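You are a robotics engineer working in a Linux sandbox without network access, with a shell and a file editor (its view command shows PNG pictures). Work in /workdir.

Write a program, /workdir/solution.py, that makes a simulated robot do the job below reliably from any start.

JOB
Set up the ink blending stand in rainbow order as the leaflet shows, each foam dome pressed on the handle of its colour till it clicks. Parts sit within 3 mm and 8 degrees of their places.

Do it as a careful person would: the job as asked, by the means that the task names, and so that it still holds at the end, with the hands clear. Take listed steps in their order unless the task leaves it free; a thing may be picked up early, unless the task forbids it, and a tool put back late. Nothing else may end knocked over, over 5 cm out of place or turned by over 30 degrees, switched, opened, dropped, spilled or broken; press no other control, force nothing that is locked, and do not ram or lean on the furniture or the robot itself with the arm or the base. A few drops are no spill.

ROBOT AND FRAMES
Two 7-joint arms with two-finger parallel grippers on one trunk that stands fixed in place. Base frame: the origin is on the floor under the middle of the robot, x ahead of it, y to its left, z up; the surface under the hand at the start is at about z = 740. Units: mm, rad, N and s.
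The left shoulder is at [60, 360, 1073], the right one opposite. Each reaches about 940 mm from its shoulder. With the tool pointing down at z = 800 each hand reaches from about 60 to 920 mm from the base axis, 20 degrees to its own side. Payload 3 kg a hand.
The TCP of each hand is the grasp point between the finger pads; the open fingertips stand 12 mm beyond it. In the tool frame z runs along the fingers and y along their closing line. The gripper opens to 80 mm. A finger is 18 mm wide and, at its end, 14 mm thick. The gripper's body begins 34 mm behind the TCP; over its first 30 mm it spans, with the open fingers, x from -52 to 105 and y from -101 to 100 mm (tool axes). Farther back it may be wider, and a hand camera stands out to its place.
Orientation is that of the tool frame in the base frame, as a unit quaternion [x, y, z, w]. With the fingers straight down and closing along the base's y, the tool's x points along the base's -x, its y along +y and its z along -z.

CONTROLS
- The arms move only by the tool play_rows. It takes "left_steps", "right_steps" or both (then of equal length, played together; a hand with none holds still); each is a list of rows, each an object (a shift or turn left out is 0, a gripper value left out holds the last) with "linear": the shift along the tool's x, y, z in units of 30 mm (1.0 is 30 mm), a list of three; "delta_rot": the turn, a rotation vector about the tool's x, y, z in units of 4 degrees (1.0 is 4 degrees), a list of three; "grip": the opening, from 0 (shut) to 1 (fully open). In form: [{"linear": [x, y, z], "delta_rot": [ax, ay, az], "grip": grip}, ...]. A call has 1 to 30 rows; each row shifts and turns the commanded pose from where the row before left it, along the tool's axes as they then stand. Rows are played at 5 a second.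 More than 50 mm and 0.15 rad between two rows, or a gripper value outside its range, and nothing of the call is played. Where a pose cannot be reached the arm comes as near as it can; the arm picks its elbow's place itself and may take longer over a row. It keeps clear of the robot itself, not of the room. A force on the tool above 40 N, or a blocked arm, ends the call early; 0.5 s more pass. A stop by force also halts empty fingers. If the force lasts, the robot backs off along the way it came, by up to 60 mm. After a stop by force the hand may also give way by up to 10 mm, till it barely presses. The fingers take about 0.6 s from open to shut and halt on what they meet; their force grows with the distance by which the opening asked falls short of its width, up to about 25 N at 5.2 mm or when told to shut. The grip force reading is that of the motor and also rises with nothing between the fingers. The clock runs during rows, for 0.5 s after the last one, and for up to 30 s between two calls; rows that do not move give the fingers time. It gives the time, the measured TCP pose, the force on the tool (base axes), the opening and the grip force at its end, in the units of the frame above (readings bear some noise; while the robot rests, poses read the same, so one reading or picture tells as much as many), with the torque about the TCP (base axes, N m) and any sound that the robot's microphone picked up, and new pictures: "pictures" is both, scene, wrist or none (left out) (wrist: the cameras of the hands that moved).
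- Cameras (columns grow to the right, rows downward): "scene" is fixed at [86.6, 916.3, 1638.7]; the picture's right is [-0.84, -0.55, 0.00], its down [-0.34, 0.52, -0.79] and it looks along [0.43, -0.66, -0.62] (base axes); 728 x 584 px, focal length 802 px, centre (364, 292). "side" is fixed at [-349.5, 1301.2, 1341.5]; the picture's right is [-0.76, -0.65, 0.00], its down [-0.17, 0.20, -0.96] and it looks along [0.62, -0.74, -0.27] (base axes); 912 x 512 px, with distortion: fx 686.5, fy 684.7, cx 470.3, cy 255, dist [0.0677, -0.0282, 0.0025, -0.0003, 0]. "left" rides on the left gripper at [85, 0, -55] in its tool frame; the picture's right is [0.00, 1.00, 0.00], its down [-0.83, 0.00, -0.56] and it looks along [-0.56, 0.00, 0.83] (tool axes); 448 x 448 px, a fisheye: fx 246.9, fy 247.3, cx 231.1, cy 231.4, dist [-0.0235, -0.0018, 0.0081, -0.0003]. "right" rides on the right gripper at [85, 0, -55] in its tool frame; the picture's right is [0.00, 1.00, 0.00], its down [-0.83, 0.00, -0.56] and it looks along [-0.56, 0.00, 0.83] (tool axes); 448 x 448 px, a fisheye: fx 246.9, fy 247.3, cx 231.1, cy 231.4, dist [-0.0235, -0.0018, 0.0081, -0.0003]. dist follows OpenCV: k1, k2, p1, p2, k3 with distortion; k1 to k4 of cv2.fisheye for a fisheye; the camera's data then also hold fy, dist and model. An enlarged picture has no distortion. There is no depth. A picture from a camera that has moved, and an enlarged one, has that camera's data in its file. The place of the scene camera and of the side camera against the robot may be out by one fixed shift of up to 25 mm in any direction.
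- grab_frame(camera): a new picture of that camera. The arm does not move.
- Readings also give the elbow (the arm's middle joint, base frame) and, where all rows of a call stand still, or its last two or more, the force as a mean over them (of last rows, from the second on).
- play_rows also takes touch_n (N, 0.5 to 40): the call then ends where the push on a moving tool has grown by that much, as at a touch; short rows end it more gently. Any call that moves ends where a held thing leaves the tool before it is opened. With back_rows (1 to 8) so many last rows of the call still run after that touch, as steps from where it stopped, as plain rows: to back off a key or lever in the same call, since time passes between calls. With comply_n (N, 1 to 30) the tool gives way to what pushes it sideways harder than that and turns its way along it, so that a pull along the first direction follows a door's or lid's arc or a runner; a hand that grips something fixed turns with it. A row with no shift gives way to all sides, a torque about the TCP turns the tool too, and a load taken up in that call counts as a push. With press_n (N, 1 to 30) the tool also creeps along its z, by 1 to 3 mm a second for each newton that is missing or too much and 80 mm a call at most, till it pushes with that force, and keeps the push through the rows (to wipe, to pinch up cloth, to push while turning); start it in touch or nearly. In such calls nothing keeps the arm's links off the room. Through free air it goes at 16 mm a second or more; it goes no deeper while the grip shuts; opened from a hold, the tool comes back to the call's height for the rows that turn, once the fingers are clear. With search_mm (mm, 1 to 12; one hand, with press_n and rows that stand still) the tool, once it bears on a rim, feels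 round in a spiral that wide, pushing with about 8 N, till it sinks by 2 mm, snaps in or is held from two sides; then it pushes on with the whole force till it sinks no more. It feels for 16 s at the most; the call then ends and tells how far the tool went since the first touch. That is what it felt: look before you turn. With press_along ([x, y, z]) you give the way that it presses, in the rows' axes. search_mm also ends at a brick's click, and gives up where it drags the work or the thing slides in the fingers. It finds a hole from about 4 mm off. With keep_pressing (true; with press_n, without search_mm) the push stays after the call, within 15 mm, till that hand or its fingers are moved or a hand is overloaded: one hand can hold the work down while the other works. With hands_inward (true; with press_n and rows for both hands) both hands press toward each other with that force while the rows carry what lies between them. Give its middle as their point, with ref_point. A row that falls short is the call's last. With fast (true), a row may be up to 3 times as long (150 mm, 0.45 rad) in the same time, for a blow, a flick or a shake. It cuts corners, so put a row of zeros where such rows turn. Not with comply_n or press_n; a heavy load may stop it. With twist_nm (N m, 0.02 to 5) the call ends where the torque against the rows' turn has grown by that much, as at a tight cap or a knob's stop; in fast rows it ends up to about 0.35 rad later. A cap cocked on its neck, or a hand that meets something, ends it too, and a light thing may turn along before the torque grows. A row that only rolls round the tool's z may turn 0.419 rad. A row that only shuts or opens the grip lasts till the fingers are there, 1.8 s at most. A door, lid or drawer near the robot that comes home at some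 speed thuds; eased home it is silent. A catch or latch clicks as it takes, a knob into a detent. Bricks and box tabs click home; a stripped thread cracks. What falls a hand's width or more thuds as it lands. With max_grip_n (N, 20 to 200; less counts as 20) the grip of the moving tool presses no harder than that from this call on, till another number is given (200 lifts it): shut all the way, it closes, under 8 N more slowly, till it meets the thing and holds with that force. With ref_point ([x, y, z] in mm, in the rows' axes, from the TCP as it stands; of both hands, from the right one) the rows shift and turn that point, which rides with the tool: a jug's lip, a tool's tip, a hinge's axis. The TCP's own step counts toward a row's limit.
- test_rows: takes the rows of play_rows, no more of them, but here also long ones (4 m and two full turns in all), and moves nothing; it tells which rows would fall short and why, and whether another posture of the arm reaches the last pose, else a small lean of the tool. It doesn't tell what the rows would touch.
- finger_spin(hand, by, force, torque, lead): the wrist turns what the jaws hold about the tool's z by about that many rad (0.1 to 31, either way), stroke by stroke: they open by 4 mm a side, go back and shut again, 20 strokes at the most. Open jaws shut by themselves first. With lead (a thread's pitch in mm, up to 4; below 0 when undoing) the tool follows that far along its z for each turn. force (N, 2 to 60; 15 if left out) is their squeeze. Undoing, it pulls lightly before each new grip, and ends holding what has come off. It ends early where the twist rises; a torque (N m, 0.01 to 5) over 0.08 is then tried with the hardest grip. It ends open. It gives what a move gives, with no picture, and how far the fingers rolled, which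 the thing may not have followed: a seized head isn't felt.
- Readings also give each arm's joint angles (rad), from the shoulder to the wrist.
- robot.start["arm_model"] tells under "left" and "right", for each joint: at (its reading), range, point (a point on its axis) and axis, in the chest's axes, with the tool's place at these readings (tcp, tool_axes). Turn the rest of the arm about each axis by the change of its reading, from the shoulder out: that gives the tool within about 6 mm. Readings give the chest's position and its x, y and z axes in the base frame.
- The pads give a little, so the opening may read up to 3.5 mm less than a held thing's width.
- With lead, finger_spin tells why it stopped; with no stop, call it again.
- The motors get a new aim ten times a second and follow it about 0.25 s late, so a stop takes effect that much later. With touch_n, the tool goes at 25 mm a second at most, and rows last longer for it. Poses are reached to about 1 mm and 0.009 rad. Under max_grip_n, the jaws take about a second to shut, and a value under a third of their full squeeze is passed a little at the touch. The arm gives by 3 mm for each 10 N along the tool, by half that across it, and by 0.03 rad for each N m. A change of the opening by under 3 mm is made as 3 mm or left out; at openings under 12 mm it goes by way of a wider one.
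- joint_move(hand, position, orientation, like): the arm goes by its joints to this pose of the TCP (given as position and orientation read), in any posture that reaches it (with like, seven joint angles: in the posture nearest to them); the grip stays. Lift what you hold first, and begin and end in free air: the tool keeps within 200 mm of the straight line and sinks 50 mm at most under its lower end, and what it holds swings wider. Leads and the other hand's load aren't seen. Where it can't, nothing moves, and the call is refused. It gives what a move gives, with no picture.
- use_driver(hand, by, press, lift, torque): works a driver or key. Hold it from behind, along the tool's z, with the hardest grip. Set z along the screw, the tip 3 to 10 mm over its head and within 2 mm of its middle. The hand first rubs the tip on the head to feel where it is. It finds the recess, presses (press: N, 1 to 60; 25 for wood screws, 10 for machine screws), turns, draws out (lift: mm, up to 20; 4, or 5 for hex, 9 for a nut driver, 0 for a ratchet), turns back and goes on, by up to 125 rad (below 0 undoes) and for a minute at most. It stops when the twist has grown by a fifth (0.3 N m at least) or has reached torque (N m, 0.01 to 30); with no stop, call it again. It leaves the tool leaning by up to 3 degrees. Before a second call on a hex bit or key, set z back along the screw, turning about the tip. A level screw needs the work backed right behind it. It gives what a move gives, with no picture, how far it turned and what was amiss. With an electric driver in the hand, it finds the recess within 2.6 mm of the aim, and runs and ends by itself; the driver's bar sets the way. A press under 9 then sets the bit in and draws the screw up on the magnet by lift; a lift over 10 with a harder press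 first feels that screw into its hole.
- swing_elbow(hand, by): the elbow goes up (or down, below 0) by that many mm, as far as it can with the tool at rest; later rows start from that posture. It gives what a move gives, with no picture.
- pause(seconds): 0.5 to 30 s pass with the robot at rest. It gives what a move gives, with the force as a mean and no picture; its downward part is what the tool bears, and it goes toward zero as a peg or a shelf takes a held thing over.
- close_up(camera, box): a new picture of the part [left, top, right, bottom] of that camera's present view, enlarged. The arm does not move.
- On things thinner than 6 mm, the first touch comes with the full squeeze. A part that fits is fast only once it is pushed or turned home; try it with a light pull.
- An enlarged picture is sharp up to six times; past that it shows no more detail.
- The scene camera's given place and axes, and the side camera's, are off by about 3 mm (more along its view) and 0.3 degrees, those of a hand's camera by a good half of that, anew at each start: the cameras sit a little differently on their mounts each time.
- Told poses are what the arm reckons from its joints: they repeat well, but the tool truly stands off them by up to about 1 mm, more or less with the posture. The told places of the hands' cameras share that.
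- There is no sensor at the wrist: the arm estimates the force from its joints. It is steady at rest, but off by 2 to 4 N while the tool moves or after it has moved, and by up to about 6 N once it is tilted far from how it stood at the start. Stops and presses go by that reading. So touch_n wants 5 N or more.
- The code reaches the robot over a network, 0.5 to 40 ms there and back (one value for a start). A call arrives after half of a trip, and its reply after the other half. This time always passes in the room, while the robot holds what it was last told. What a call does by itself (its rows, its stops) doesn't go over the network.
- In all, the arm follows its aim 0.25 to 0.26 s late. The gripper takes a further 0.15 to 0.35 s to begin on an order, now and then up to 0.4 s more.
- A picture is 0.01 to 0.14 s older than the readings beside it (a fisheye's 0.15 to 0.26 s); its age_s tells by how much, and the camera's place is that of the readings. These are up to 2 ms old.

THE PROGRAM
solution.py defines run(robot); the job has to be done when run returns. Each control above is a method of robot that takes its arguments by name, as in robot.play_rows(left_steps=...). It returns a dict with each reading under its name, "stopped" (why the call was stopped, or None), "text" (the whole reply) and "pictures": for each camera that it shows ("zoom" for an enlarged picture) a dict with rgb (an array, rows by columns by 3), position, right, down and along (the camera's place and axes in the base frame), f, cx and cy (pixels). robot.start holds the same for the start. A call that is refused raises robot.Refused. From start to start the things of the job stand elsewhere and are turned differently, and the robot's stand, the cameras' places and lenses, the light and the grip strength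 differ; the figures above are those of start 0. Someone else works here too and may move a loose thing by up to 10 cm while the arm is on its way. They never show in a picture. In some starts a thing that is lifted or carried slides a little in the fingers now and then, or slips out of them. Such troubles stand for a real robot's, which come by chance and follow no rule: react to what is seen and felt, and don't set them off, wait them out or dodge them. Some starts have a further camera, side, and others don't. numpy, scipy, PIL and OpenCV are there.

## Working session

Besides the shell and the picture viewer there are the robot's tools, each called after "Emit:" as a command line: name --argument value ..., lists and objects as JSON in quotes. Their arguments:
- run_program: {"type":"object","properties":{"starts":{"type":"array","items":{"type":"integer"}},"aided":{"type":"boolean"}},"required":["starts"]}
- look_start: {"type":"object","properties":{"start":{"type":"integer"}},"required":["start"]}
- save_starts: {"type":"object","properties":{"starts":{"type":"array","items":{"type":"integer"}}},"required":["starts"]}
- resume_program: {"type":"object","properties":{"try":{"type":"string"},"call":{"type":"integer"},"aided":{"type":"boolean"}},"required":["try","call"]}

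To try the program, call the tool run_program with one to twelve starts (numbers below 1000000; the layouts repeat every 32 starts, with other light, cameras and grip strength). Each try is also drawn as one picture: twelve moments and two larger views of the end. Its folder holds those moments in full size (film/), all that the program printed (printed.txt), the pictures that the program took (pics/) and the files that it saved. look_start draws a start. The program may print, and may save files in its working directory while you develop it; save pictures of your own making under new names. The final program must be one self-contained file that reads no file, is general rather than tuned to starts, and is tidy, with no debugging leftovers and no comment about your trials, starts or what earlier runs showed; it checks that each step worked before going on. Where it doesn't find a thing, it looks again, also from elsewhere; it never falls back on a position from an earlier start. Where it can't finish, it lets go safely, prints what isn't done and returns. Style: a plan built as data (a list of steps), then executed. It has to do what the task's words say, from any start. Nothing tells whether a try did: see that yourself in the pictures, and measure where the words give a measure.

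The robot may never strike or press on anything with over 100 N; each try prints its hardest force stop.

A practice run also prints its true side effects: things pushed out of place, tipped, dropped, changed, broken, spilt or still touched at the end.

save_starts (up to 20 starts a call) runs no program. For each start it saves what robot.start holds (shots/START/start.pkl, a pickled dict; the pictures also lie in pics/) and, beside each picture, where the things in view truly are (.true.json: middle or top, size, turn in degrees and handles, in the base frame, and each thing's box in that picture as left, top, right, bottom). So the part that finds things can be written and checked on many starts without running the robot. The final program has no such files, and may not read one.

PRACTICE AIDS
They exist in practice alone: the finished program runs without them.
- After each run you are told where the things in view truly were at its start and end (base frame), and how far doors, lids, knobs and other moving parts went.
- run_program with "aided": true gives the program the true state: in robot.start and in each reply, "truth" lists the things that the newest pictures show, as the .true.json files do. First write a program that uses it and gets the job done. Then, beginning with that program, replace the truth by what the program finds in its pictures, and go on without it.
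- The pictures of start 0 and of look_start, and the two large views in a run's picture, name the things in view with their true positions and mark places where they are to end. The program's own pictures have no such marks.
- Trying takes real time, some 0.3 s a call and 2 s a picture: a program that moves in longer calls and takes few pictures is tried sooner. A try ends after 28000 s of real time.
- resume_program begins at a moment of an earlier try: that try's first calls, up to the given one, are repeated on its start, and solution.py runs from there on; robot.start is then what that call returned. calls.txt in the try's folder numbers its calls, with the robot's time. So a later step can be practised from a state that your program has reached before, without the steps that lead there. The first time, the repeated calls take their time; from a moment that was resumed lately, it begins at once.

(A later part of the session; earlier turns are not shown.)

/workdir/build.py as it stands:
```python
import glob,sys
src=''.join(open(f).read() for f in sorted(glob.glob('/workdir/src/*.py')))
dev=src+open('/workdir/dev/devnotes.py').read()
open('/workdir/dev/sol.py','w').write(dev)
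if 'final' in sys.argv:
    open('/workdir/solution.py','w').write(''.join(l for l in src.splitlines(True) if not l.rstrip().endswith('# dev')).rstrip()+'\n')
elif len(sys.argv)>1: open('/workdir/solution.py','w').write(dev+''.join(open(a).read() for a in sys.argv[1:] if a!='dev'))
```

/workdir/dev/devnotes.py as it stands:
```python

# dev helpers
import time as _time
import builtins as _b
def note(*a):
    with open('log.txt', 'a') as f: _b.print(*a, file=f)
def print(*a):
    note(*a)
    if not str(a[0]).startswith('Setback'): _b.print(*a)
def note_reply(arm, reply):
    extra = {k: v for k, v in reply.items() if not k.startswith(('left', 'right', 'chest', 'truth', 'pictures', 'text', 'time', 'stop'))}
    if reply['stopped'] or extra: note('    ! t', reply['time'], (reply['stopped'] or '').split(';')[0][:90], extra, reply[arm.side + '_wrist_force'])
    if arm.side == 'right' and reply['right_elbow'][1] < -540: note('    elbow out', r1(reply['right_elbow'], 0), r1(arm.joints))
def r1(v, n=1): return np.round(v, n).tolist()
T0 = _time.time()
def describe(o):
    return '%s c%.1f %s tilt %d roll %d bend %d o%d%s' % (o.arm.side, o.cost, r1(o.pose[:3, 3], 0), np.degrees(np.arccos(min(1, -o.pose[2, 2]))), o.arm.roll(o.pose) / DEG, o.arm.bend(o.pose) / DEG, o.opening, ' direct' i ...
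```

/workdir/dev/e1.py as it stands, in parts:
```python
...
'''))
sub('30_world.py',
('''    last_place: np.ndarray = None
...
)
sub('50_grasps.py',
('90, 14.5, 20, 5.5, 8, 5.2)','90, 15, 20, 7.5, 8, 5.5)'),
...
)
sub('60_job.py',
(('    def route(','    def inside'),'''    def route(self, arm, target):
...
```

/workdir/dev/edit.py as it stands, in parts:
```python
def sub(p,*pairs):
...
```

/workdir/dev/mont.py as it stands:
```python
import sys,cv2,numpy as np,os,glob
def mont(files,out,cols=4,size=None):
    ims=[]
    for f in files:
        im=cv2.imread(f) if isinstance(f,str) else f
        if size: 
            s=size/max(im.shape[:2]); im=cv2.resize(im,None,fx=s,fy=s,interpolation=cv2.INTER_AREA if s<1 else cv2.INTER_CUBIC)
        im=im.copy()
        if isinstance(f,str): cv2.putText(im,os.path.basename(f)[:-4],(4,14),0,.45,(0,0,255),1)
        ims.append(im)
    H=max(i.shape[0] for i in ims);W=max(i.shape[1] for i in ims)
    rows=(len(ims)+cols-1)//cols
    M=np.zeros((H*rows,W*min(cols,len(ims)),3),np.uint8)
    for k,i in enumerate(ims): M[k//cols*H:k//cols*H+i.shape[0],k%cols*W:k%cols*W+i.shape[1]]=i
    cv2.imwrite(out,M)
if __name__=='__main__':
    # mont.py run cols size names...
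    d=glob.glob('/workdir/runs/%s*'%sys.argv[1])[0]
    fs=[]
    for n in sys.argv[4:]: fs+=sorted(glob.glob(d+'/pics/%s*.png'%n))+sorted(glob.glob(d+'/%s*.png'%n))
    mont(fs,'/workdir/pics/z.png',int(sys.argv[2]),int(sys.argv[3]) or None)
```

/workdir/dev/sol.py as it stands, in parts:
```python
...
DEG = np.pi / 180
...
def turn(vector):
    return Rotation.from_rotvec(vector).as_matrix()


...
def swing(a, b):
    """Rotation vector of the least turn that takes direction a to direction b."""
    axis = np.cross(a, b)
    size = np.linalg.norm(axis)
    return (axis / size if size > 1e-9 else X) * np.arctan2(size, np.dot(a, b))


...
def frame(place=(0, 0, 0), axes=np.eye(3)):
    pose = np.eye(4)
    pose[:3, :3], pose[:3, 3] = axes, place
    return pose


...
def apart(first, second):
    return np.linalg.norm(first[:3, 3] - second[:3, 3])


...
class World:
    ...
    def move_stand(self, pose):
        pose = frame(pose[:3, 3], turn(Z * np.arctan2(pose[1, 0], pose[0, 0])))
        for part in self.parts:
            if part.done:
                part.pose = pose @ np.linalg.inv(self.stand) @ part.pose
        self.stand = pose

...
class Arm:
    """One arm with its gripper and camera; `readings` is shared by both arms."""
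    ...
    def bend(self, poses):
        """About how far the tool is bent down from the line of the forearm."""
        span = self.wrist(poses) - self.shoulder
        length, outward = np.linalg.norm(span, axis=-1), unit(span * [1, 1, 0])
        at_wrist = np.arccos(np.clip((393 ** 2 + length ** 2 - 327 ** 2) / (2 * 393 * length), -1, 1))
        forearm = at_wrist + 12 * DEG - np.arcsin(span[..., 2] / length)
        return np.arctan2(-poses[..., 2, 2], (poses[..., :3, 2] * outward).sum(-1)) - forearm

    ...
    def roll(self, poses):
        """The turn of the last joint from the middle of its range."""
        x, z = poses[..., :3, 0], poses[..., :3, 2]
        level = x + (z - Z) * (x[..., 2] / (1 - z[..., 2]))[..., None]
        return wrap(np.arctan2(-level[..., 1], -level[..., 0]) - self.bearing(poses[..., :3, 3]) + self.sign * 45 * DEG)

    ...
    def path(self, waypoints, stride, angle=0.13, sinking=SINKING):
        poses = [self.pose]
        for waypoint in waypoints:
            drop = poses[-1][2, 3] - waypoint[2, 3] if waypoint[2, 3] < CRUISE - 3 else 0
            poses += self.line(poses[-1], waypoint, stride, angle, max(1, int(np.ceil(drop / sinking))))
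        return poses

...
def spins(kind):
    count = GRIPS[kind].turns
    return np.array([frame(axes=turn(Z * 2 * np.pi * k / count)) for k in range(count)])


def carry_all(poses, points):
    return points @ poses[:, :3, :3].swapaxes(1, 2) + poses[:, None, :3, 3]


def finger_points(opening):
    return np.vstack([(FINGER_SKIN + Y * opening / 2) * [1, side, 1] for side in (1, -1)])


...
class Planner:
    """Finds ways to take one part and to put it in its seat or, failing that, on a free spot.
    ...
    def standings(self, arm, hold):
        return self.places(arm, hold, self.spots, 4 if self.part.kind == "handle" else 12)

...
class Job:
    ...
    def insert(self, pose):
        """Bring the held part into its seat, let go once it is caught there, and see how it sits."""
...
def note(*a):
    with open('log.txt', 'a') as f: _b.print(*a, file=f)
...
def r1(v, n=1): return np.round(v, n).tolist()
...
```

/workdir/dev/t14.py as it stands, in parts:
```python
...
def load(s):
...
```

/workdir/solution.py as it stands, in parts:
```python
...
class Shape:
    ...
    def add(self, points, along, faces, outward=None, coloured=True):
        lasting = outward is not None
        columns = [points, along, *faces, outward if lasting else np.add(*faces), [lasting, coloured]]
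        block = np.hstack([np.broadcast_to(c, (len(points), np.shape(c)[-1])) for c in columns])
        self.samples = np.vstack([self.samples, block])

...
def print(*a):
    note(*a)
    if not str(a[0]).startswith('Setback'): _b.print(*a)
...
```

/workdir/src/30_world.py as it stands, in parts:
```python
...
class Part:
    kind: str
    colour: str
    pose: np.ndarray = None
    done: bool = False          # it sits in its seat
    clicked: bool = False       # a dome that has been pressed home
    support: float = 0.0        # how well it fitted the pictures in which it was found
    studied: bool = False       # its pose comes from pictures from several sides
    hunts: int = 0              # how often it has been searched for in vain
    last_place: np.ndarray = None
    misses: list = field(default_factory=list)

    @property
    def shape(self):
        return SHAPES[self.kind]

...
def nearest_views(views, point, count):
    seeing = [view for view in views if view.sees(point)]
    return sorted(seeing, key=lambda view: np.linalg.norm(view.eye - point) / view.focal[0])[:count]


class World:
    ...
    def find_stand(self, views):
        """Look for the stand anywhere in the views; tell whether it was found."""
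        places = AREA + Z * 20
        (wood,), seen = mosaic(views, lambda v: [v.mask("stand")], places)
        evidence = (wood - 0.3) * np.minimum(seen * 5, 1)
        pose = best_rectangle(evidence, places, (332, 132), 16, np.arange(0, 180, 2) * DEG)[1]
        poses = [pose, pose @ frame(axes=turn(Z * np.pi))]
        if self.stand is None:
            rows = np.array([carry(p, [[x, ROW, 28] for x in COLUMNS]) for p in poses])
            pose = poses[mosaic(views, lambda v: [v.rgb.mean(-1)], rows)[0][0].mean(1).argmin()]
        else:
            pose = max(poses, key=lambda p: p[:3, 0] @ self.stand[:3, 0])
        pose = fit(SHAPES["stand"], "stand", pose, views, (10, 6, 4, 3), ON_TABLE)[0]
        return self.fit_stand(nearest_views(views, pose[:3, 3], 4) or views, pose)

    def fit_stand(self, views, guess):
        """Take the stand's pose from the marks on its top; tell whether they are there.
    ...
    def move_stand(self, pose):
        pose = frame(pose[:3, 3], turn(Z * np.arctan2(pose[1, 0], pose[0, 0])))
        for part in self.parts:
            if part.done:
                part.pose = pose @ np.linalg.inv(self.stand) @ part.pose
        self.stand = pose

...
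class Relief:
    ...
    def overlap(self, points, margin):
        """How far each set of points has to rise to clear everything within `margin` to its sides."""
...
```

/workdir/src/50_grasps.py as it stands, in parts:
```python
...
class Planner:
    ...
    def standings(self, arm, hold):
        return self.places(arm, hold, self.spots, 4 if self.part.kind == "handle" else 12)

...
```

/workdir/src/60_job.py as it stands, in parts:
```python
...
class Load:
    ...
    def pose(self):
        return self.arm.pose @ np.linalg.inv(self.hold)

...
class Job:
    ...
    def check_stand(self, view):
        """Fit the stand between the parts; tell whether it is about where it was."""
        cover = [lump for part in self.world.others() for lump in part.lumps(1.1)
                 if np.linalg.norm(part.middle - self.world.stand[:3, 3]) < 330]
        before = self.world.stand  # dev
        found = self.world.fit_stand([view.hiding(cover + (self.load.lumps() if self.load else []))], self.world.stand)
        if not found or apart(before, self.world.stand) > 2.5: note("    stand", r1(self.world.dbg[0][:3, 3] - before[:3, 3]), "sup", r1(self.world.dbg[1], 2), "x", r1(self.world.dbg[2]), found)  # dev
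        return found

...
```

```bash
cd /workdir && cat dev/x_drop.py dev/edit.py; python3 build.py final; awk 'length>120 {print FILENAME": "FNR": "length}' solution.py; python3 - <<'EOF'
import ast,re
src=open('/workdir/solution.py').read()
t=ast.parse(src)
names=set()
for n in ast.walk(t):
    if isinstance(n,(ast.FunctionDef,ast.ClassDef)): names.add(n.name)
    if isinstance(n,ast.Name) and isinstance(n.ctx,ast.Store): names.add(n.id)
    if isinstance(n,ast.Attribute) and isinstance(n.ctx,ast.Store): names.add(n.attr)
    if isinstance(n,ast.arg): names.add(n.arg)
print([n for n in names if len(re.findall(r'\b'+n+r'\b',src))<2])
print(len(src.splitlines()))
print(re.findall(r'.*\.support.*',src))
EOF
python3 build.py dev
```

```text
# drops put in on purpose: every listed part is let go once on its way
DROP = {("ink", "red"), ("ink", "green"), ("ink", "blue"), ("handle", "red"), ("handle", "green"), ("dome", "red"), ("dome", "green")}
_insert = Job.insert
def insert_with_drop(self, pose):
    part, arm = self.load.part, self.load.arm
    if (part.kind, part.colour) in DROP:
        DROP.discard((part.kind, part.colour))
        rng = np.random.default_rng(int(self.readings["time"] * 10))
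        rows = rows_between(arm.path(self.route(arm, shifted(pose, Z * 63)), 45))
        k = int(len(rows) * rng.uniform(0.3, 0.95))
        rows = rows[:k + 2][:30]
        rows[max(len(rows) - 3, 0)]["grip"] = 0.75
        arm.play(rows)
        note("DROPPED", part, r1(arm.pose[:3, 3]))
        arm.grip(0)
        raise Setback("dropped")
    return _insert(self, pose)
Job.insert = insert_with_drop
def build_plan():
    C = ("red", "green")
    return ([("survey",)] + [("seat", "ink", c) for c in ("red", "green", "blue")] + [("seat", "handle", c) for c in C]
            + [s for c in C for s in (("seat", "dome", c), ("press", c))] + [("inspect",), ("park",)])
def sub(p,*pairs):
    p='/workdir/src/'+p
    s=open(p).read()
    for a,b in pairs:
        if isinstance(a,tuple): a=s[s.index(a[0]):s.index(a[1],s.index(a[0])) if a[1] else None]
        assert s.count(a)==1,(p,a,s.count(a))
        s=s.replace(a,b)
    open(p,'w').write(s)
['run', '__str__']
1975
['                    part.pose, part.support = pose, support', '        pose, part.support = max(finds, key=lambda find: find[1])', '        part.pose, part.studied = (pose, True) if part.support > 0.55 else (None, False)']
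```

```bash
cd /workdir && cat dev/lib.py; ls dev
```

```text
import sys; sys.path.insert(0,'/workdir/dev')
import sol as S, numpy as np, cv2, glob, os, functools
from data import *
from mont import mont
np.set_printoptions(precision=2,suppress=True,linewidth=170)
@functools.cache
def calib(run):
    d=glob.glob('/workdir/runs/%s'%run)[0]
    out={}
    for side in ('left','right'):
        ps=[pic(f) for f in sorted(glob.glob(d+'/pics/00[1-9]_%s.png'%side))][:6]
        w=S.table_white(ps)
        out[side]=(S.camera_offset([S.View(p,tool_of(p),80,np.zeros(3),w) for p in ps]),w)
    return out
def V(run,name,side,opening):
    p=rp(run+'/',name) if False else pic(glob.glob('/workdir/runs/%s/pics/%s_*.png'%(run,name))[0])
    for k in ('position','right','down','along'): p[k]=np.array(p[k])
    o,w=calib(run)[side]
    return S.View(p,tool_of(p),opening,o,w)
def frames(run):
    """(name, side, is_zoom) of the hand pictures after the survey"""
    side=None
    for f in sorted(glob.glob('/workdir/runs/%s/pics/*.png'%run),key=lambda f:int(os.path.basename(f).split('_')[0])):
        n,k=os.path.basename(f)[:-4].split('_')
        if k in('left','right'): side=k
        if int(n)>9 and k in ('left','right','zoom'): yield n,side,k=='zoom'
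def stand_true(run):
    t=truth(start_of(run))['stand']
    return S.frame((*t['centre'][:2],740),S.turn(S.Z*t['yaw']*S.DEG))
brief.sh
cam.py
data.py
devnotes.py
e1.py
edit.py
ends.py
lib.py
mont.py
odd.sh
probe_base.py
s1.py
s2.py
s3.py
shapefit.py
sol.py
t1.py
t10.py
t11.py
t12.py
t13.py
t14.py
t15.py
t2.py
t3.py
t4.py
t5.py
t6.py
t7.py
t8.py
t9.py
u1.py
u2.py
u3.py
u4.py
u5.py
u6.py
u7.py
u8.py
v1.py
v2.py
w1.py
w2.py
w3.py
w4.py
w5.py
w6.py
w7.py
world0.pkl
world1.pkl
world10.pkl
world11.pkl
world12.pkl
world13.pkl
world14.pkl
world15.pkl
world2.pkl
world3.pkl
world38.pkl
world39.pkl
world4.pkl
world5.pkl
world6.pkl
world7.pkl
world8.pkl
world9.pkl
x1.py
x2.py
x3.py
x_drop.py
x_flip.py
x_stuck.py
```

```bash
cd /workdir && python3 - <<'EOF'
import sys; sys.path.insert(0,'dev')
from edit import sub
sub('30_world.py',
("    support: float = 0.0        # how well it fitted the pictures in which it was found\n",""),
("part.pose, part.support = pose, support","part.pose = pose"),
("pose, part.support = max(finds, key=lambda find: find[1])","pose, support = max(finds, key=lambda find: find[1])"),
("(pose, True) if part.support > 0.55","(pose, True) if support > 0.55"))
EOF
python3 build.py dev; cat > dev/y1.py <<'EOF'
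from lib import *
import pickle
w=pickle.load(open('/workdir/dev/world10.pkl','rb'))
arms=[S.Arm(None,s,{s+'_position':[400,0,1000],s+'_orientation':[0,1,0,0]}) for s in ('left','right')]
part=w.part('ink','blue')
pl=S.Planner(w,arms,part)
print([s[:3,3] for s in pl.spots])
# ink in the tool frame
for ax,ay in ((-41.9,-6.5),(-37,0),(-30,0),(37,0)):
    a=np.array([np.radians(ax),np.radians(ay),0]); a[2]=-np.sqrt(1-a@a)
    R=S.turn(S.swing(-S.Z,a))@S.DOWN
    inside=S.frame((np.sign(-ax)*10.9,4.5,25.4),R)
    hold=np.linalg.inv(inside)
    poses=(np.reshape(pl.spots,(-1,1,4,4))@S.spins('ink')@hold).reshape(-1,4,4)
    arm=arms[1]
    print(ax,'hold',hold[:3,3],'tilt',np.degrees(np.arccos(-hold[2,2])))
    print(' roll',np.degrees(arm.roll(poses)).round()); print(' bend',np.degrees(arm.bend(poses)).round())
    print(' over',pl.relief.overlap(S.carry_all(poses,np.vstack([S.HAND,S.finger_points(44)])),1.5).round())
    print(pl.standings(arm,hold)[0])
EOF
cd dev && python3 y1.py
```

```text
[array([ 448., -276.,  740.]), array([ 448., -156.,  740.]), array([ 400., -396.,  740.]), array([448., -36., 740.])]
-41.9 hold [-11.38  -1.04  25.56] tilt 47.73483876603418
 roll [-149.  -57.   35.  123. -164.  -73.   19.  108. -131.  -38.   53.  141. -176.  -85.    6.   96.]
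 bend [ 50. -64.  -1.  72.  64. -49. -25.  72.  30. -58.  24.  68.  78. -28. -36.  74.]
 over [15. 15. 15. 31. 15. 15. 15. 33. 15. 15. 15. 36. 15. 15. 15. 33.]
[]
-37 hold [-8.08 -4.5  26.43] tilt 40.223568816634675
 roll [-148.  -57.   34.  123. -164.  -72.   19.  107. -130.  -38.   53.  140. -176.  -85.    6.   96.]
 bend [ 34. -62.   9.  64.  49. -48.  -9.  66.  12. -71.  25.  59.  63. -30. -18.  69.]
 over [-0. -0. -0. 18. -0. -0. -0. 18. -0. -0. -0. 22. -0. -0. -0. 18.]
[2.43 1.24 2.47 1.16 1.16 3.11]
-30 hold [-4.01 -4.5  27.35] tilt 31.57396132963208
 roll [-148.  -56.   34.  123. -163.  -72.   18.  107. -129.  -38.   52.  140. -175.  -85.    6.   95.]
 bend [ 25. -47.   5.  53.  39. -35.  -6.  54.   6. -57.  17.  48.  52. -20. -11.  57.]
 over [-12. -12. -12.   1. -12. -12. -12.   1. -12. -12. -12.   5. -12. -12. -12.   1.]
[1.9  0.98 1.23 1.79 1.23 0.95 0.66 3.07 2.75 2.1  1.23]
37 hold [ 8.08 -4.5  26.43] tilt 40.223568816634675
 roll [-146.  -56.   32.  122. -162.  -72.   17.  106. -127.  -38.   50.  141. -174.  -84.    5.   94.]
 bend [  8.  64.  34. -61. -10.  65.  49. -46.  25.  59.  13. -73. -19.  68.  63. -29.]
 over [-11. -11. -11. -11. -11. -11. -11. -11. -11. -11. -11. -11. -11. -11. -11. -11.]
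[2.13 0.86 0.86 0.86 0.86 0.86 0.86 0.86 0.86 0.86]
```

```bash
cd /workdir && python3 - <<'EOF'
import sys; sys.path.insert(0,'dev')
from edit import sub
sub('50_grasps.py',('4 if self.part.kind == "handle" else 12','4 if self.part.kind == "handle" else 18'))
EOF
cat > dev/x_stand.py <<'EOF'

# the belief about the stand is put off on purpose, as if someone had moved it
SHIFT = {("ink", "orange"): (35, -25, 6), ("handle", "red"): (9, 7, 1), ("handle", "orange"): (-30, 45, -8), ("dome", "red"): (5, -6, 0), ("dome", "orange"): (50, 20, 5)}
_pick = Job.pick
def pick_and_shift(self, part, grasp):
    _pick(self, part, grasp)
    if (part.kind, part.colour) in SHIFT:
        x, y, a = SHIFT.pop((part.kind, part.colour))
        s = self.world.stand
        self.world.move_stand(frame(s[:3, 3] + (x, y, 0), turn(Z * a * DEG) @ s[:3, :3]))
        note("SHIFTED", x, y, a, "true", r1(s[:3, 3]))
Job.pick = pick_and_shift
def build_plan():
    C = ("red", "orange")
    return ([("survey",)] + [("seat", "ink", c) for c in C] + [("seat", "handle", c) for c in C]
            + [s for c in C for s in (("seat", "dome", c), ("press", c))] + [("inspect",), ("park",)])
EOF
python3 build.py dev/x_stand.py
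```

```text
(no output)
```

Emit:
run_program --starts '[0,3,10]'

```text
start 0: the program ran to its end; ended at 359 s after 264 calls; force stops 0; side effects: none; picture: runs/023_start0/film.png
truly, at the start (base frame, mm): blending stand middle [571.0, -97.0, 754.0], turned 179.0 degrees; blending ink middle [870.0, -477.0, 752.0], turned -58.0 degrees; blending handle middle [625.0, 225.0, 783.0], turned -137.0 degrees; blending ink middle [615.0, -428.0, 761.0], turned -30.0 degrees; blending handle middle [777.0, 415.0, 774.0], turned 91.0 degrees; blending ink middle [536.0, -543.0, 752.0], turned -32.0 degrees; blending handle middle [677.0, 288.0, 783.0], turned -90.0 degrees; blending ink middle [696.0, -473.0, 761.0], turned 165.0 degrees; blending handle middle [669.0, 54.0, 774.0], turned -89.0 degrees; blending ink middle [541.0, -213.0, 752.0], turned -135.0 degrees; blending handle middle [677.0, 220.0, 783.0], turned -90.0 degrees; blending ink middle [714.0, -342.0, 761.0], turned 18.0 degrees; blending handle middle [664.0, 360.0, 774.0], turned -112.0 degrees; foam dome middle [525.0, -364.0, 751.0], turned 83.0 degrees; foam dome middle [863.0, 249.0, 751.0], turned 28.0 degrees; foam dome middle [600.0, -332.0, 760.0], turned -90.0 degrees
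truly, at the end (base frame, mm): blending stand middle [571.0, -97.0, 754.0], turned 179.0 degrees; blending ink middle [700.0, -65.0, 762.0], turned -1.0 degrees; blending handle middle [700.0, -133.0, 782.0], turned 60.0 degrees; blending ink middle [649.0, -65.0, 762.0], turned -91.0 degrees; blending handle middle [649.0, -133.0, 782.0], turned 44.0 degrees; blending ink middle [536.0, -543.0, 752.0], turned -32.0 degrees; blending handle middle [677.0, 288.0, 783.0], turned -90.0 degrees; blending ink middle [696.0, -473.0, 761.0], turned 165.0 degrees; blending handle middle [669.0, 54.0, 774.0], turned -89.0 degrees; blending ink middle [541.0, -213.0, 752.0], turned -135.0 degrees; blending handle middle [677.0, 220.0, 783.0], turned -90.0 degrees; blending ink middle [714.0, -342.0, 761.0], turned 18.0 degrees; blending handle middle [664.0, 360.0, 774.0], turned -112.0 degrees; foam dome middle [700.0, -133.0, 822.0], turned 97.0 degrees; foam dome middle [649.0, -133.0, 822.0], turned 40.0 degrees; foam dome middle [600.0, -332.0, 760.0], turned -90.0 degrees
Not done: yellow ink, green ink, blue ink, purple ink, yellow handle, green handle, blue handle, purple handle, yellow dome, green dome, blue dome, purple dome

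start 3: the program ran to its end; ended at 348 s after 250 calls; force stops 0; side effects: none; picture: runs/023_start3/film.png
truly, at the start (base frame, mm): blending stand middle [625.0, -90.0, 754.0], turned -90.0 degrees; blending ink middle [740.0, -483.0, 761.0], turned -83.0 degrees; blending handle middle [677.0, 152.0, 783.0], turned -90.0 degrees; blending ink middle [650.0, -458.0, 761.0], turned 101.0 degrees; blending handle middle [511.0, 26.0, 774.0], turned 18.0 degrees; blending ink middle [867.0, -338.0, 752.0], turned 40.0 degrees; blending handle middle [677.0, 288.0, 783.0], turned -90.0 degrees; blending ink middle [673.0, -328.0, 761.0], turned -97.0 degrees; blending handle middle [959.0, 272.0, 774.0], turned 139.0 degrees; blending ink middle [509.0, -202.0, 752.0], turned -11.0 degrees; blending handle middle [620.0, 159.0, 783.0], turned -62.0 degrees; blending ink middle [609.0, -388.0, 761.0], turned 35.0 degrees; blending handle middle [481.0, 322.0, 774.0], turned 49.0 degrees; foam dome middle [526.0, -384.0, 751.0], turned 150.0 degrees; foam dome middle [756.0, 26.0, 751.0], turned 16.0 degrees; foam dome middle [548.0, -294.0, 758.0], turned 131.0 degrees
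truly, at the end (base frame, mm): blending stand middle [625.0, -90.0, 754.0], turned -90.0 degrees; blending ink middle [591.0, 41.0, 762.0], turned -90.0 degrees; blending handle middle [659.0, 40.0, 782.0], turned -100.0 degrees; blending ink middle [591.0, -12.0, 762.0], turned -88.0 degrees; blending handle middle [659.0, -12.0, 782.0], turned 7.0 degrees; blending ink middle [867.0, -338.0, 752.0], turned 40.0 degrees; blending handle middle [677.0, 288.0, 783.0], turned -90.0 degrees; blending ink middle [673.0, -328.0, 761.0], turned -97.0 degrees; blending handle middle [959.0, 272.0, 774.0], turned 139.0 degrees; blending ink middle [509.0, -202.0, 752.0], turned -11.0 degrees; blending handle middle [620.0, 159.0, 783.0], turned -62.0 degrees; blending ink middle [609.0, -388.0, 761.0], turned 35.0 degrees; blending handle middle [481.0, 322.0, 774.0], turned 49.0 degrees; foam dome middle [659.0, 40.0, 822.0], turned 170.0 degrees; foam dome middle [659.0, -12.0, 822.0], turned -89.0 degrees; foam dome middle [548.0, -294.0, 758.0], turned 131.0 degrees
Not done: yellow ink, green ink, blue ink, purple ink, yellow handle, green handle, blue handle, purple handle, yellow dome, green dome, blue dome, purple dome

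start 10: the program ran to its end; ended at 581 s after 371 calls; force stops 0; side effects: none; picture: runs/023_start10/film.png
truly, at the start (base frame, mm): blending stand middle [625.0, -190.0, 754.0], turned -90.0 degrees; blending ink middle [603.0, -632.0, 757.0], turned 78.0 degrees; blending handle middle [620.0, 112.0, 783.0], turned 158.0 degrees; blending ink middle [673.0, -572.0, 761.0], turned -90.0 degrees; blending handle middle [892.0, 100.0, 774.0], turned 88.0 degrees; blending ink middle [735.0, -317.0, 752.0], turned -88.0 degrees; blending handle middle [638.0, 198.0, 783.0], turned -4.0 degrees; blending ink middle [673.0, -428.0, 761.0], turned -97.0 degrees; blending handle middle [778.0, -62.0, 774.0], turned 49.0 degrees; blending ink middle [923.0, -479.0, 752.0], turned -125.0 degrees; blending handle middle [677.0, 120.0, 783.0], turned -90.0 degrees; blending ink middle [618.0, -521.0, 761.0], turned 25.0 degrees; blending handle middle [720.0, 9.0, 783.0], turned -77.0 degrees; foam dome middle [520.0, -388.0, 751.0], turned -48.0 degrees; foam dome middle [690.0, 275.0, 751.0], turned -153.0 degrees; foam dome middle [505.0, -565.0, 751.0], turned 47.0 degrees
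truly, at the end (base frame, mm): blending stand middle [625.0, -190.0, 754.0], turned -90.0 degrees; blending ink middle [591.0, -60.0, 762.0], turned 180.0 degrees; blending handle middle [659.0, -59.0, 782.0], turned 140.0 degrees; blending ink middle [591.0, -112.0, 762.0], turned 0.0 degrees; blending handle middle [659.0, -111.0, 782.0], turned -77.0 degrees; blending ink middle [735.0, -317.0, 752.0], turned -88.0 degrees; blending handle middle [638.0, 198.0, 783.0], turned -4.0 degrees; blending ink middle [673.0, -428.0, 761.0], turned -97.0 degrees; blending handle middle [778.0, -62.0, 774.0], turned 49.0 degrees; blending ink middle [923.0, -479.0, 752.0], turned -125.0 degrees; blending handle middle [677.0, 120.0, 783.0], turned -90.0 degrees; blending ink middle [618.0, -521.0, 761.0], turned 25.0 degrees; blending handle middle [720.0, 9.0, 783.0], turned -77.0 degrees; foam dome middle [659.0, -59.0, 822.0], turned 20.0 degrees; foam dome middle [497.0, -204.0, 751.0], turned 170.0 degrees; foam dome middle [505.0, -565.0, 751.0], turned 47.0 degrees
Not done: yellow ink, green ink, blue ink, purple ink, orange handle, yellow handle, green handle, blue handle, purple handle, orange dome, yellow dome, green dome, blue dome, purple dome
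```

```bash
cd /workdir && for s in 0 3; do grep -n "SHIFTED\|Setback\|  stand\|nudge [^0]" runs/023_start$s/log.txt | cut -c1-130; done; n=$(grep -n "SHIFTED -30" runs/023_start10/log.txt | cut -d: -f1); sed -n "$((n-3)),\$p" runs/023_start10/log.txt | cut -c1-170 | head -90
```

```text
21:SHIFTED 35 -25 6 true [570.4, -97.5, 739.8]
23:    stand [-1.2, 0.1, 0.0] sup 0.24 x 24.0 False
38:SHIFTED 9 7 1 true [570.3, -97.6, 739.4]
40:    stand [-9.1, -6.2, 2.8] sup 0.95 x 40.8 True
57:SHIFTED -30 45 -8 true [570.3, -97.6, 740.8]
59:    stand [-1.9, -1.1, -1.2] sup 0.27 x 17.2 False
71:    down nudge 1.1 [-0.0, -0.1, 2.9] F [2.0, -3.8, 0.5] click False w 30.4 lift 0.0
81:SHIFTED 5 -6 0 true [571.1, -97.1, 740.9]
83:    stand [-5.4, 5.6, -1.2] sup 0.95 x 47.7 True
101:SHIFTED 50 20 5 true [570.7, -97.5, 739.7]
103:    stand [4.7, -7.6, 0.9] sup 0.36 x 30.4 False
118:    down nudge 1.1 [-0.0, 1.0, 1.7] F [0.9, 0.2, -0.6] click True w 30.1 lift 0.0
9:    stand [0.7, -0.6, 3.4] sup 0.99 x 82.5 True
22:SHIFTED 35 -25 6 true [625.4, -89.0, 740.7]
24:    stand [0.2, 1.3, -0.4] sup 0.32 x 25.9 False
38:SHIFTED 9 7 1 true [624.8, -89.1, 740.6]
40:    stand [-9.6, -7.2, -2.1] sup 0.97 x 82.8 True
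53:SHIFTED -30 45 -8 true [624.7, -88.9, 738.6]
55:    stand [8.1, 5.1, 1.7] sup 0.36 x 29.4 False
74:SHIFTED 5 -6 0 true [625.0, -89.3, 740.7]
76:    stand [-5.1, 5.7, 0.3] sup 0.96 x 85.9 True
93:SHIFTED 50 20 5 true [624.9, -89.6, 741.0]
95:    stand [-0.1, 0.1, -0.9] sup 0.33 x 30.9 False
    seen orange handle [895.7, 97.8, 736.7] tilt 3.1 sup 0.78 moved 4.9
    shut 31.5 20.9 at [0.1, 0.2, -0.2]
    hold [36.2, -1.1, 41.2] [36.2, -1.1, 41.2] axis [-34.1, 0.7] was [35.5, -0.7, 46.5] sup 0.99 w 31.5
SHIFTED -30 45 -8 true [624.6, -188.5, 740.8]
    place standings left c1.7 [429.0, -179.0, 795.0] tilt 36 roll 102 bend 10 o0
    hold [35.9, -0.8, 41.2] [35.9, -0.8, 41.1] axis [-34.0, 0.6] was [36.2, -1.1, 41.2] sup 0.91 w 31.5
orange handle  t 305.8 q3 [-0.1, 0.1] real 457
    grasp right c0.2 [424.0, -180.0, 800.0] tilt 0 roll -28 bend 13 o43 direct
    seen orange handle [424.2, -177.9, 739.6] tilt 0.2 sup 0.91 moved 2.1
    swung right [-0.4, -0.5, 0.1, 2.7, 0.0, 1.0, -0.4] [-0.4, -0.5, 0.1, 2.7, 0.0, 1.0, -0.4] [400.0, -480.0, 1030.0] elbow [-20.0, -317.0, 1387.0] t 320.0
    grasp right c0.0 [424.0, -178.0, 800.0] tilt 0 roll -29 bend 13 o43 direct
    seen orange handle [424.3, -178.5, 740.2] tilt 0.0 sup 0.94 moved 0.8
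    shut 31.0 20.9 at [-0.2, -0.1, -0.2]
    ! t 332.4 stopped in row 6 (right hand): the held thing left the tool {} [-0.3, 0.2, -0.3]
    stuck right [423.0, -178.6, 840.0] for [424.1, -178.6, 840.0] [-0.0, 0.1, 0.5, 2.7, -0.2, 0.4, -0.2]
Setback: the right arm did not get there: stopped in row 6 (right hand): the held thing left the tool; the commanded pose is now the measured one
    swung right [-0.4, -0.5, 0.1, 2.7, 0.1, 1.0, -0.4] [-0.4, -0.5, 0.1, 2.7, 0.1, 1.0, -0.4] [401.0, -480.0, 1030.0] elbow [-18.0, -315.0, 1387.0] t 338.0
Setback: the orange handle has left the fingers
orange handle  t 338.0 q3 [-0.4, 0.1] real 493
    swung right [-0.4, -0.5, 0.1, 2.7, 0.0, 1.0, -0.4] [-0.4, -0.5, 0.1, 2.7, 0.0, 1.0, -0.4] [400.0, -479.0, 1030.0] elbow [-21.0, -319.0, 1387.0] t 348.5
    studied orange handle [455.0, -144.0, 750.0] 3 sup [0.77] ([451.8, -150.7, 754.9], [0.72, 0.69, 0.11])
    grasp left c7.0 [441.0, -161.0, 756.0] tilt 18 roll -37 bend 36 o31 direct
    seen orange handle [426.3, -175.6, 749.2] tilt 83.7 sup 0.85 moved 2.5
    grasp left c6.5 [439.0, -163.0, 757.0] tilt 18 roll -36 bend 37 o31 direct
    seen orange handle [426.4, -175.5, 749.4] tilt 83.7 sup 0.87 moved 0.2
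    shut 19.0 21.2 at [0.5, 0.1, 0.3]
    hold [-20.5, -0.7, 1.1] [-20.0, -0.7, 0.8] axis [55.9, 0.4] was [-20.1, -0.4, 1.6] sup 0.83 w 19.0
    swung left [1.1, 0.1, -0.5, 2.2, 0.1, 0.8, 2.1] [0.9, 0.2, -0.4, 2.3, 1.4, 0.8, 1.0] [520.0, 0.0, 980.0] elbow [162.0, 281.0, 1373.0] t 411.2
    hold [-20.4, -0.3, 1.7] [-22.9, -0.4, 3.4] axis [56.0, 0.3] was [-20.0, -0.7, 0.8] sup 0.95 w 19.0
    swung right [-0.5, -0.5, 0.2, 2.7, 0.1, 1.0, -0.4] [0.4, -0.2, -0.2, 2.4, 1.0, 1.0, -2.0] [522.0, -136.0, 1083.0] elbow [93.0, -362.0, 1398.0] t 414.1
    taken True [-0.2, 0.1, -0.2] 31.0 19.0 [0.4, -1.1, -2.0] [-0.9, -0.2, -0.5] sight [-0.0, -0.78, -0.62] [-0.01, 0.78, -0.63]
    swung left [0.8, -0.1, -0.5, 2.4, 1.1, 0.9, 1.2] [-0.4, -0.5, 0.1, 2.7, 0.0, 1.0, -0.4] [400.0, 480.0, 1030.0] elbow [-21.0, 318.0, 1386.0] t 427.4
    hold [-0.7, 0.7, 59.7] [0.9, 0.7, 58.8] axis [-1.6, -0.5] was [0.1, -0.4, 59.5] sup 0.62 w 31.0
    place seatings right c0.2 [639.0, -72.0, 808.0] tilt 1 roll 10 bend 35 o0
    stand [0.6, -0.9, -0.6] sup 0.39 x 25.5 False
    neighbour blue handle [677.4, 119.6, 749.2] -> None
    place seatings right c0.3 [659.0, -111.0, 808.0] tilt 1 roll -27 bend 34 o0
    hold [0.4, 1.0, 58.8] [0.8, 1.0, 58.6] axis [-1.6, -0.5] was [0.9, 0.7, 58.8] sup 0.98 w 31.0
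    place seatings right c0.1 [658.0, -111.0, 807.0] tilt 1 roll -27 bend 34 o0
    ! t 465.7 stopped in row 7 (right hand): the force on the tool changed by as much as was asked {} [-0.5, 0.0, 1.7]
    down nudge 0 [0.1, 0.0, 0.9] F [-0.5, 0.0, 1.7] click False w 31.0 lift 0.0
    result orange handle True [-0.2, -0.0, -0.1] tilt 0.6 sup 0.93
red dome  t 468.5 q3 [-0.1, 0.1] real 705
    grasp right c0.8 [539.0, -406.0, 757.0] tilt 1 roll -41 bend 15 o43 direct
    seen red dome [538.1, -405.1, 742.1] tilt 1.0 sup 1.0 moved 0.8
    grasp right c0.1 [538.0, -405.0, 757.0] tilt 0 roll -41 bend 14 o43 direct
    seen red dome [538.3, -405.4, 741.6] tilt 0.0 sup 1.0 moved 0.6
    shut 25.5 9.3 at [-0.0, -0.8, -0.5]
    hold [-0.2, 0.4, 14.3] [-0.1, 0.4, 14.3] axis [0.1, -0.1] was [-0.0, 0.9, 14.0] sup 1.0 w 25.5
SHIFTED 5 -6 0 true [624.7, -188.3, 740.7]
    place seatings right c0.0 [664.0, -64.0, 825.0] tilt 0 roll -40 bend 42 o0
    stand [-4.8, 6.0, -0.5] sup 0.86 x 71.8 True
    place seatings right c0.1 [659.0, -58.0, 825.0] tilt 0 roll -41 bend 41 o0
    hold [-0.1, 0.3, 14.1] [-0.1, 0.3, 14.1] axis [0.1, -0.1] was [-0.1, 0.4, 14.3] sup 1.0 w 25.5
    handle [[0.1, -0.6, 0.8], [-0.4, 0.4, 62.8]] sup 0.96
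    place seatings right c0.0 [660.0, -58.0, 825.0] tilt 0 roll -41 bend 42 o0
    down nudge 0 [0.3, 0.3, 2.0] F [-1.0, -1.0, 6.9] click False w 31.0 lift 0.0
    result red dome True [0.5, -1.1, 2.7] tilt 0.0 sup 1.0
    place seatings right c0.0 [660.0, -58.0, 845.0] tilt 0 roll -41 bend 43 o0
    ! t 508.0  {'heard': 'snap'} [-1.4, -0.3, 11.9]
    pressed 15 [660.9, -57.0, 845.7] [-1.4, -0.3, 11.9] True
orange dome  t 509.7 q3 [-0.1, 0.1] real 766
    grasp left c4.2 [689.0, 275.0, 757.0] tilt 5 roll -11 bend 29 o43 direct
    seen orange dome [689.7, 274.0, 740.5] tilt 0.6 sup 1.0 moved 3.2
    grasp left c0.8 [690.0, 274.0, 755.0] tilt 0 roll -26 bend 31 o43 direct
    seen orange dome [689.5, 274.0, 740.5] tilt 0.0 sup 1.0 moved 0.2
    shut 25.3 8.4 at [0.1, -0.4, -0.1]
    hold [1.2, -0.2, 14.2] [0.7, -0.2, 14.5] axis [-0.2, 0.1] was [0.5, -0.0, 14.4] sup 0.99 w 25.3
SHIFTED 50 20 5 true [624.9, -188.4, 740.2]
    place seatings left c0.5 [702.0, -88.0, 825.0] tilt 0 roll -19 bend 60 o0
    stand [-8.4, 3.2, 0.2] sup 0.42 x 17.5 True
    place seatings left c0.1 [696.0, -85.0, 825.0] tilt 0 roll -21 bend 58 o0
    hold [1.1, -0.2, 13.8] [0.8, -0.2, 14.0] axis [-0.2, 0.1] was [0.7, -0.2, 14.5] sup 0.95 w 25.3
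    handle [[11.8, -33.6, 5.0], [1.2, -13.3, 62.6]] sup 0.16
Setback: the orange handle is not as it was left
    hold [1.2, -0.2, 13.9] [0.9, -0.2, 14.1] axis [-0.2, 0.1] was [0.8, -0.2, 14.0] sup 0.92 w 25.3
    place standings left c0.2 [496.0, -205.0, 754.0] tilt 0 roll -18 bend 42 o0
    hold [0.4, -0.4, 14.0] [0.7, -0.4, 13.8] axis [-0.2, 0.1] was [0.9, -0.2, 14.1] sup 0.97 w 25.3
    stand [-0.7, -2.7, -0.5] sup 0.38 x 10.3 False
    stand [-1.1, -2.6, -0.8] sup 0.93 x 93.5 True
Not done: yellow ink, green ink, blue ink, purple ink, orange handle, yellow handle, green handle, blue handle, purple handle, orange dome, yellow dome, green dome, blue 
```

```bash
cd /workdir && python3 - <<'EOF'
import sys; sys.path.insert(0,'dev')
from edit import sub
sub('60_job.py',('if not found or apart(before, self.world.stand) > 2.5: note("    stand"','if not found or apart(before, self.world.stand) > 2.5 or self.world.dbg[1] < 0.8: note("    stand"'))
sub('30_world.py',('''        return self.fit_stand(nearest_views(views, pose[:3, 3], 4) or views, pose)
''','''        found = self.fit_stand(nearest_views(views, pose[:3, 3], 4) or views, pose)  # dev
        note("    wide stand", r1(self.dbg[0][:3, 3]), "sup", r1(self.dbg[1], 2), "x", r1(self.dbg[2]), found)  # dev
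        return found  # dev
        return self.fit_stand(nearest_views(views, pose[:3, 3], 4) or views, pose)
'''))
EOF
sed -i "s/'time', 'stop'))}/'time', 'stop', 'head'))}/" dev/devnotes.py; python3 build.py dev; cp -r src old/src_024
```

```text
(no output)
```

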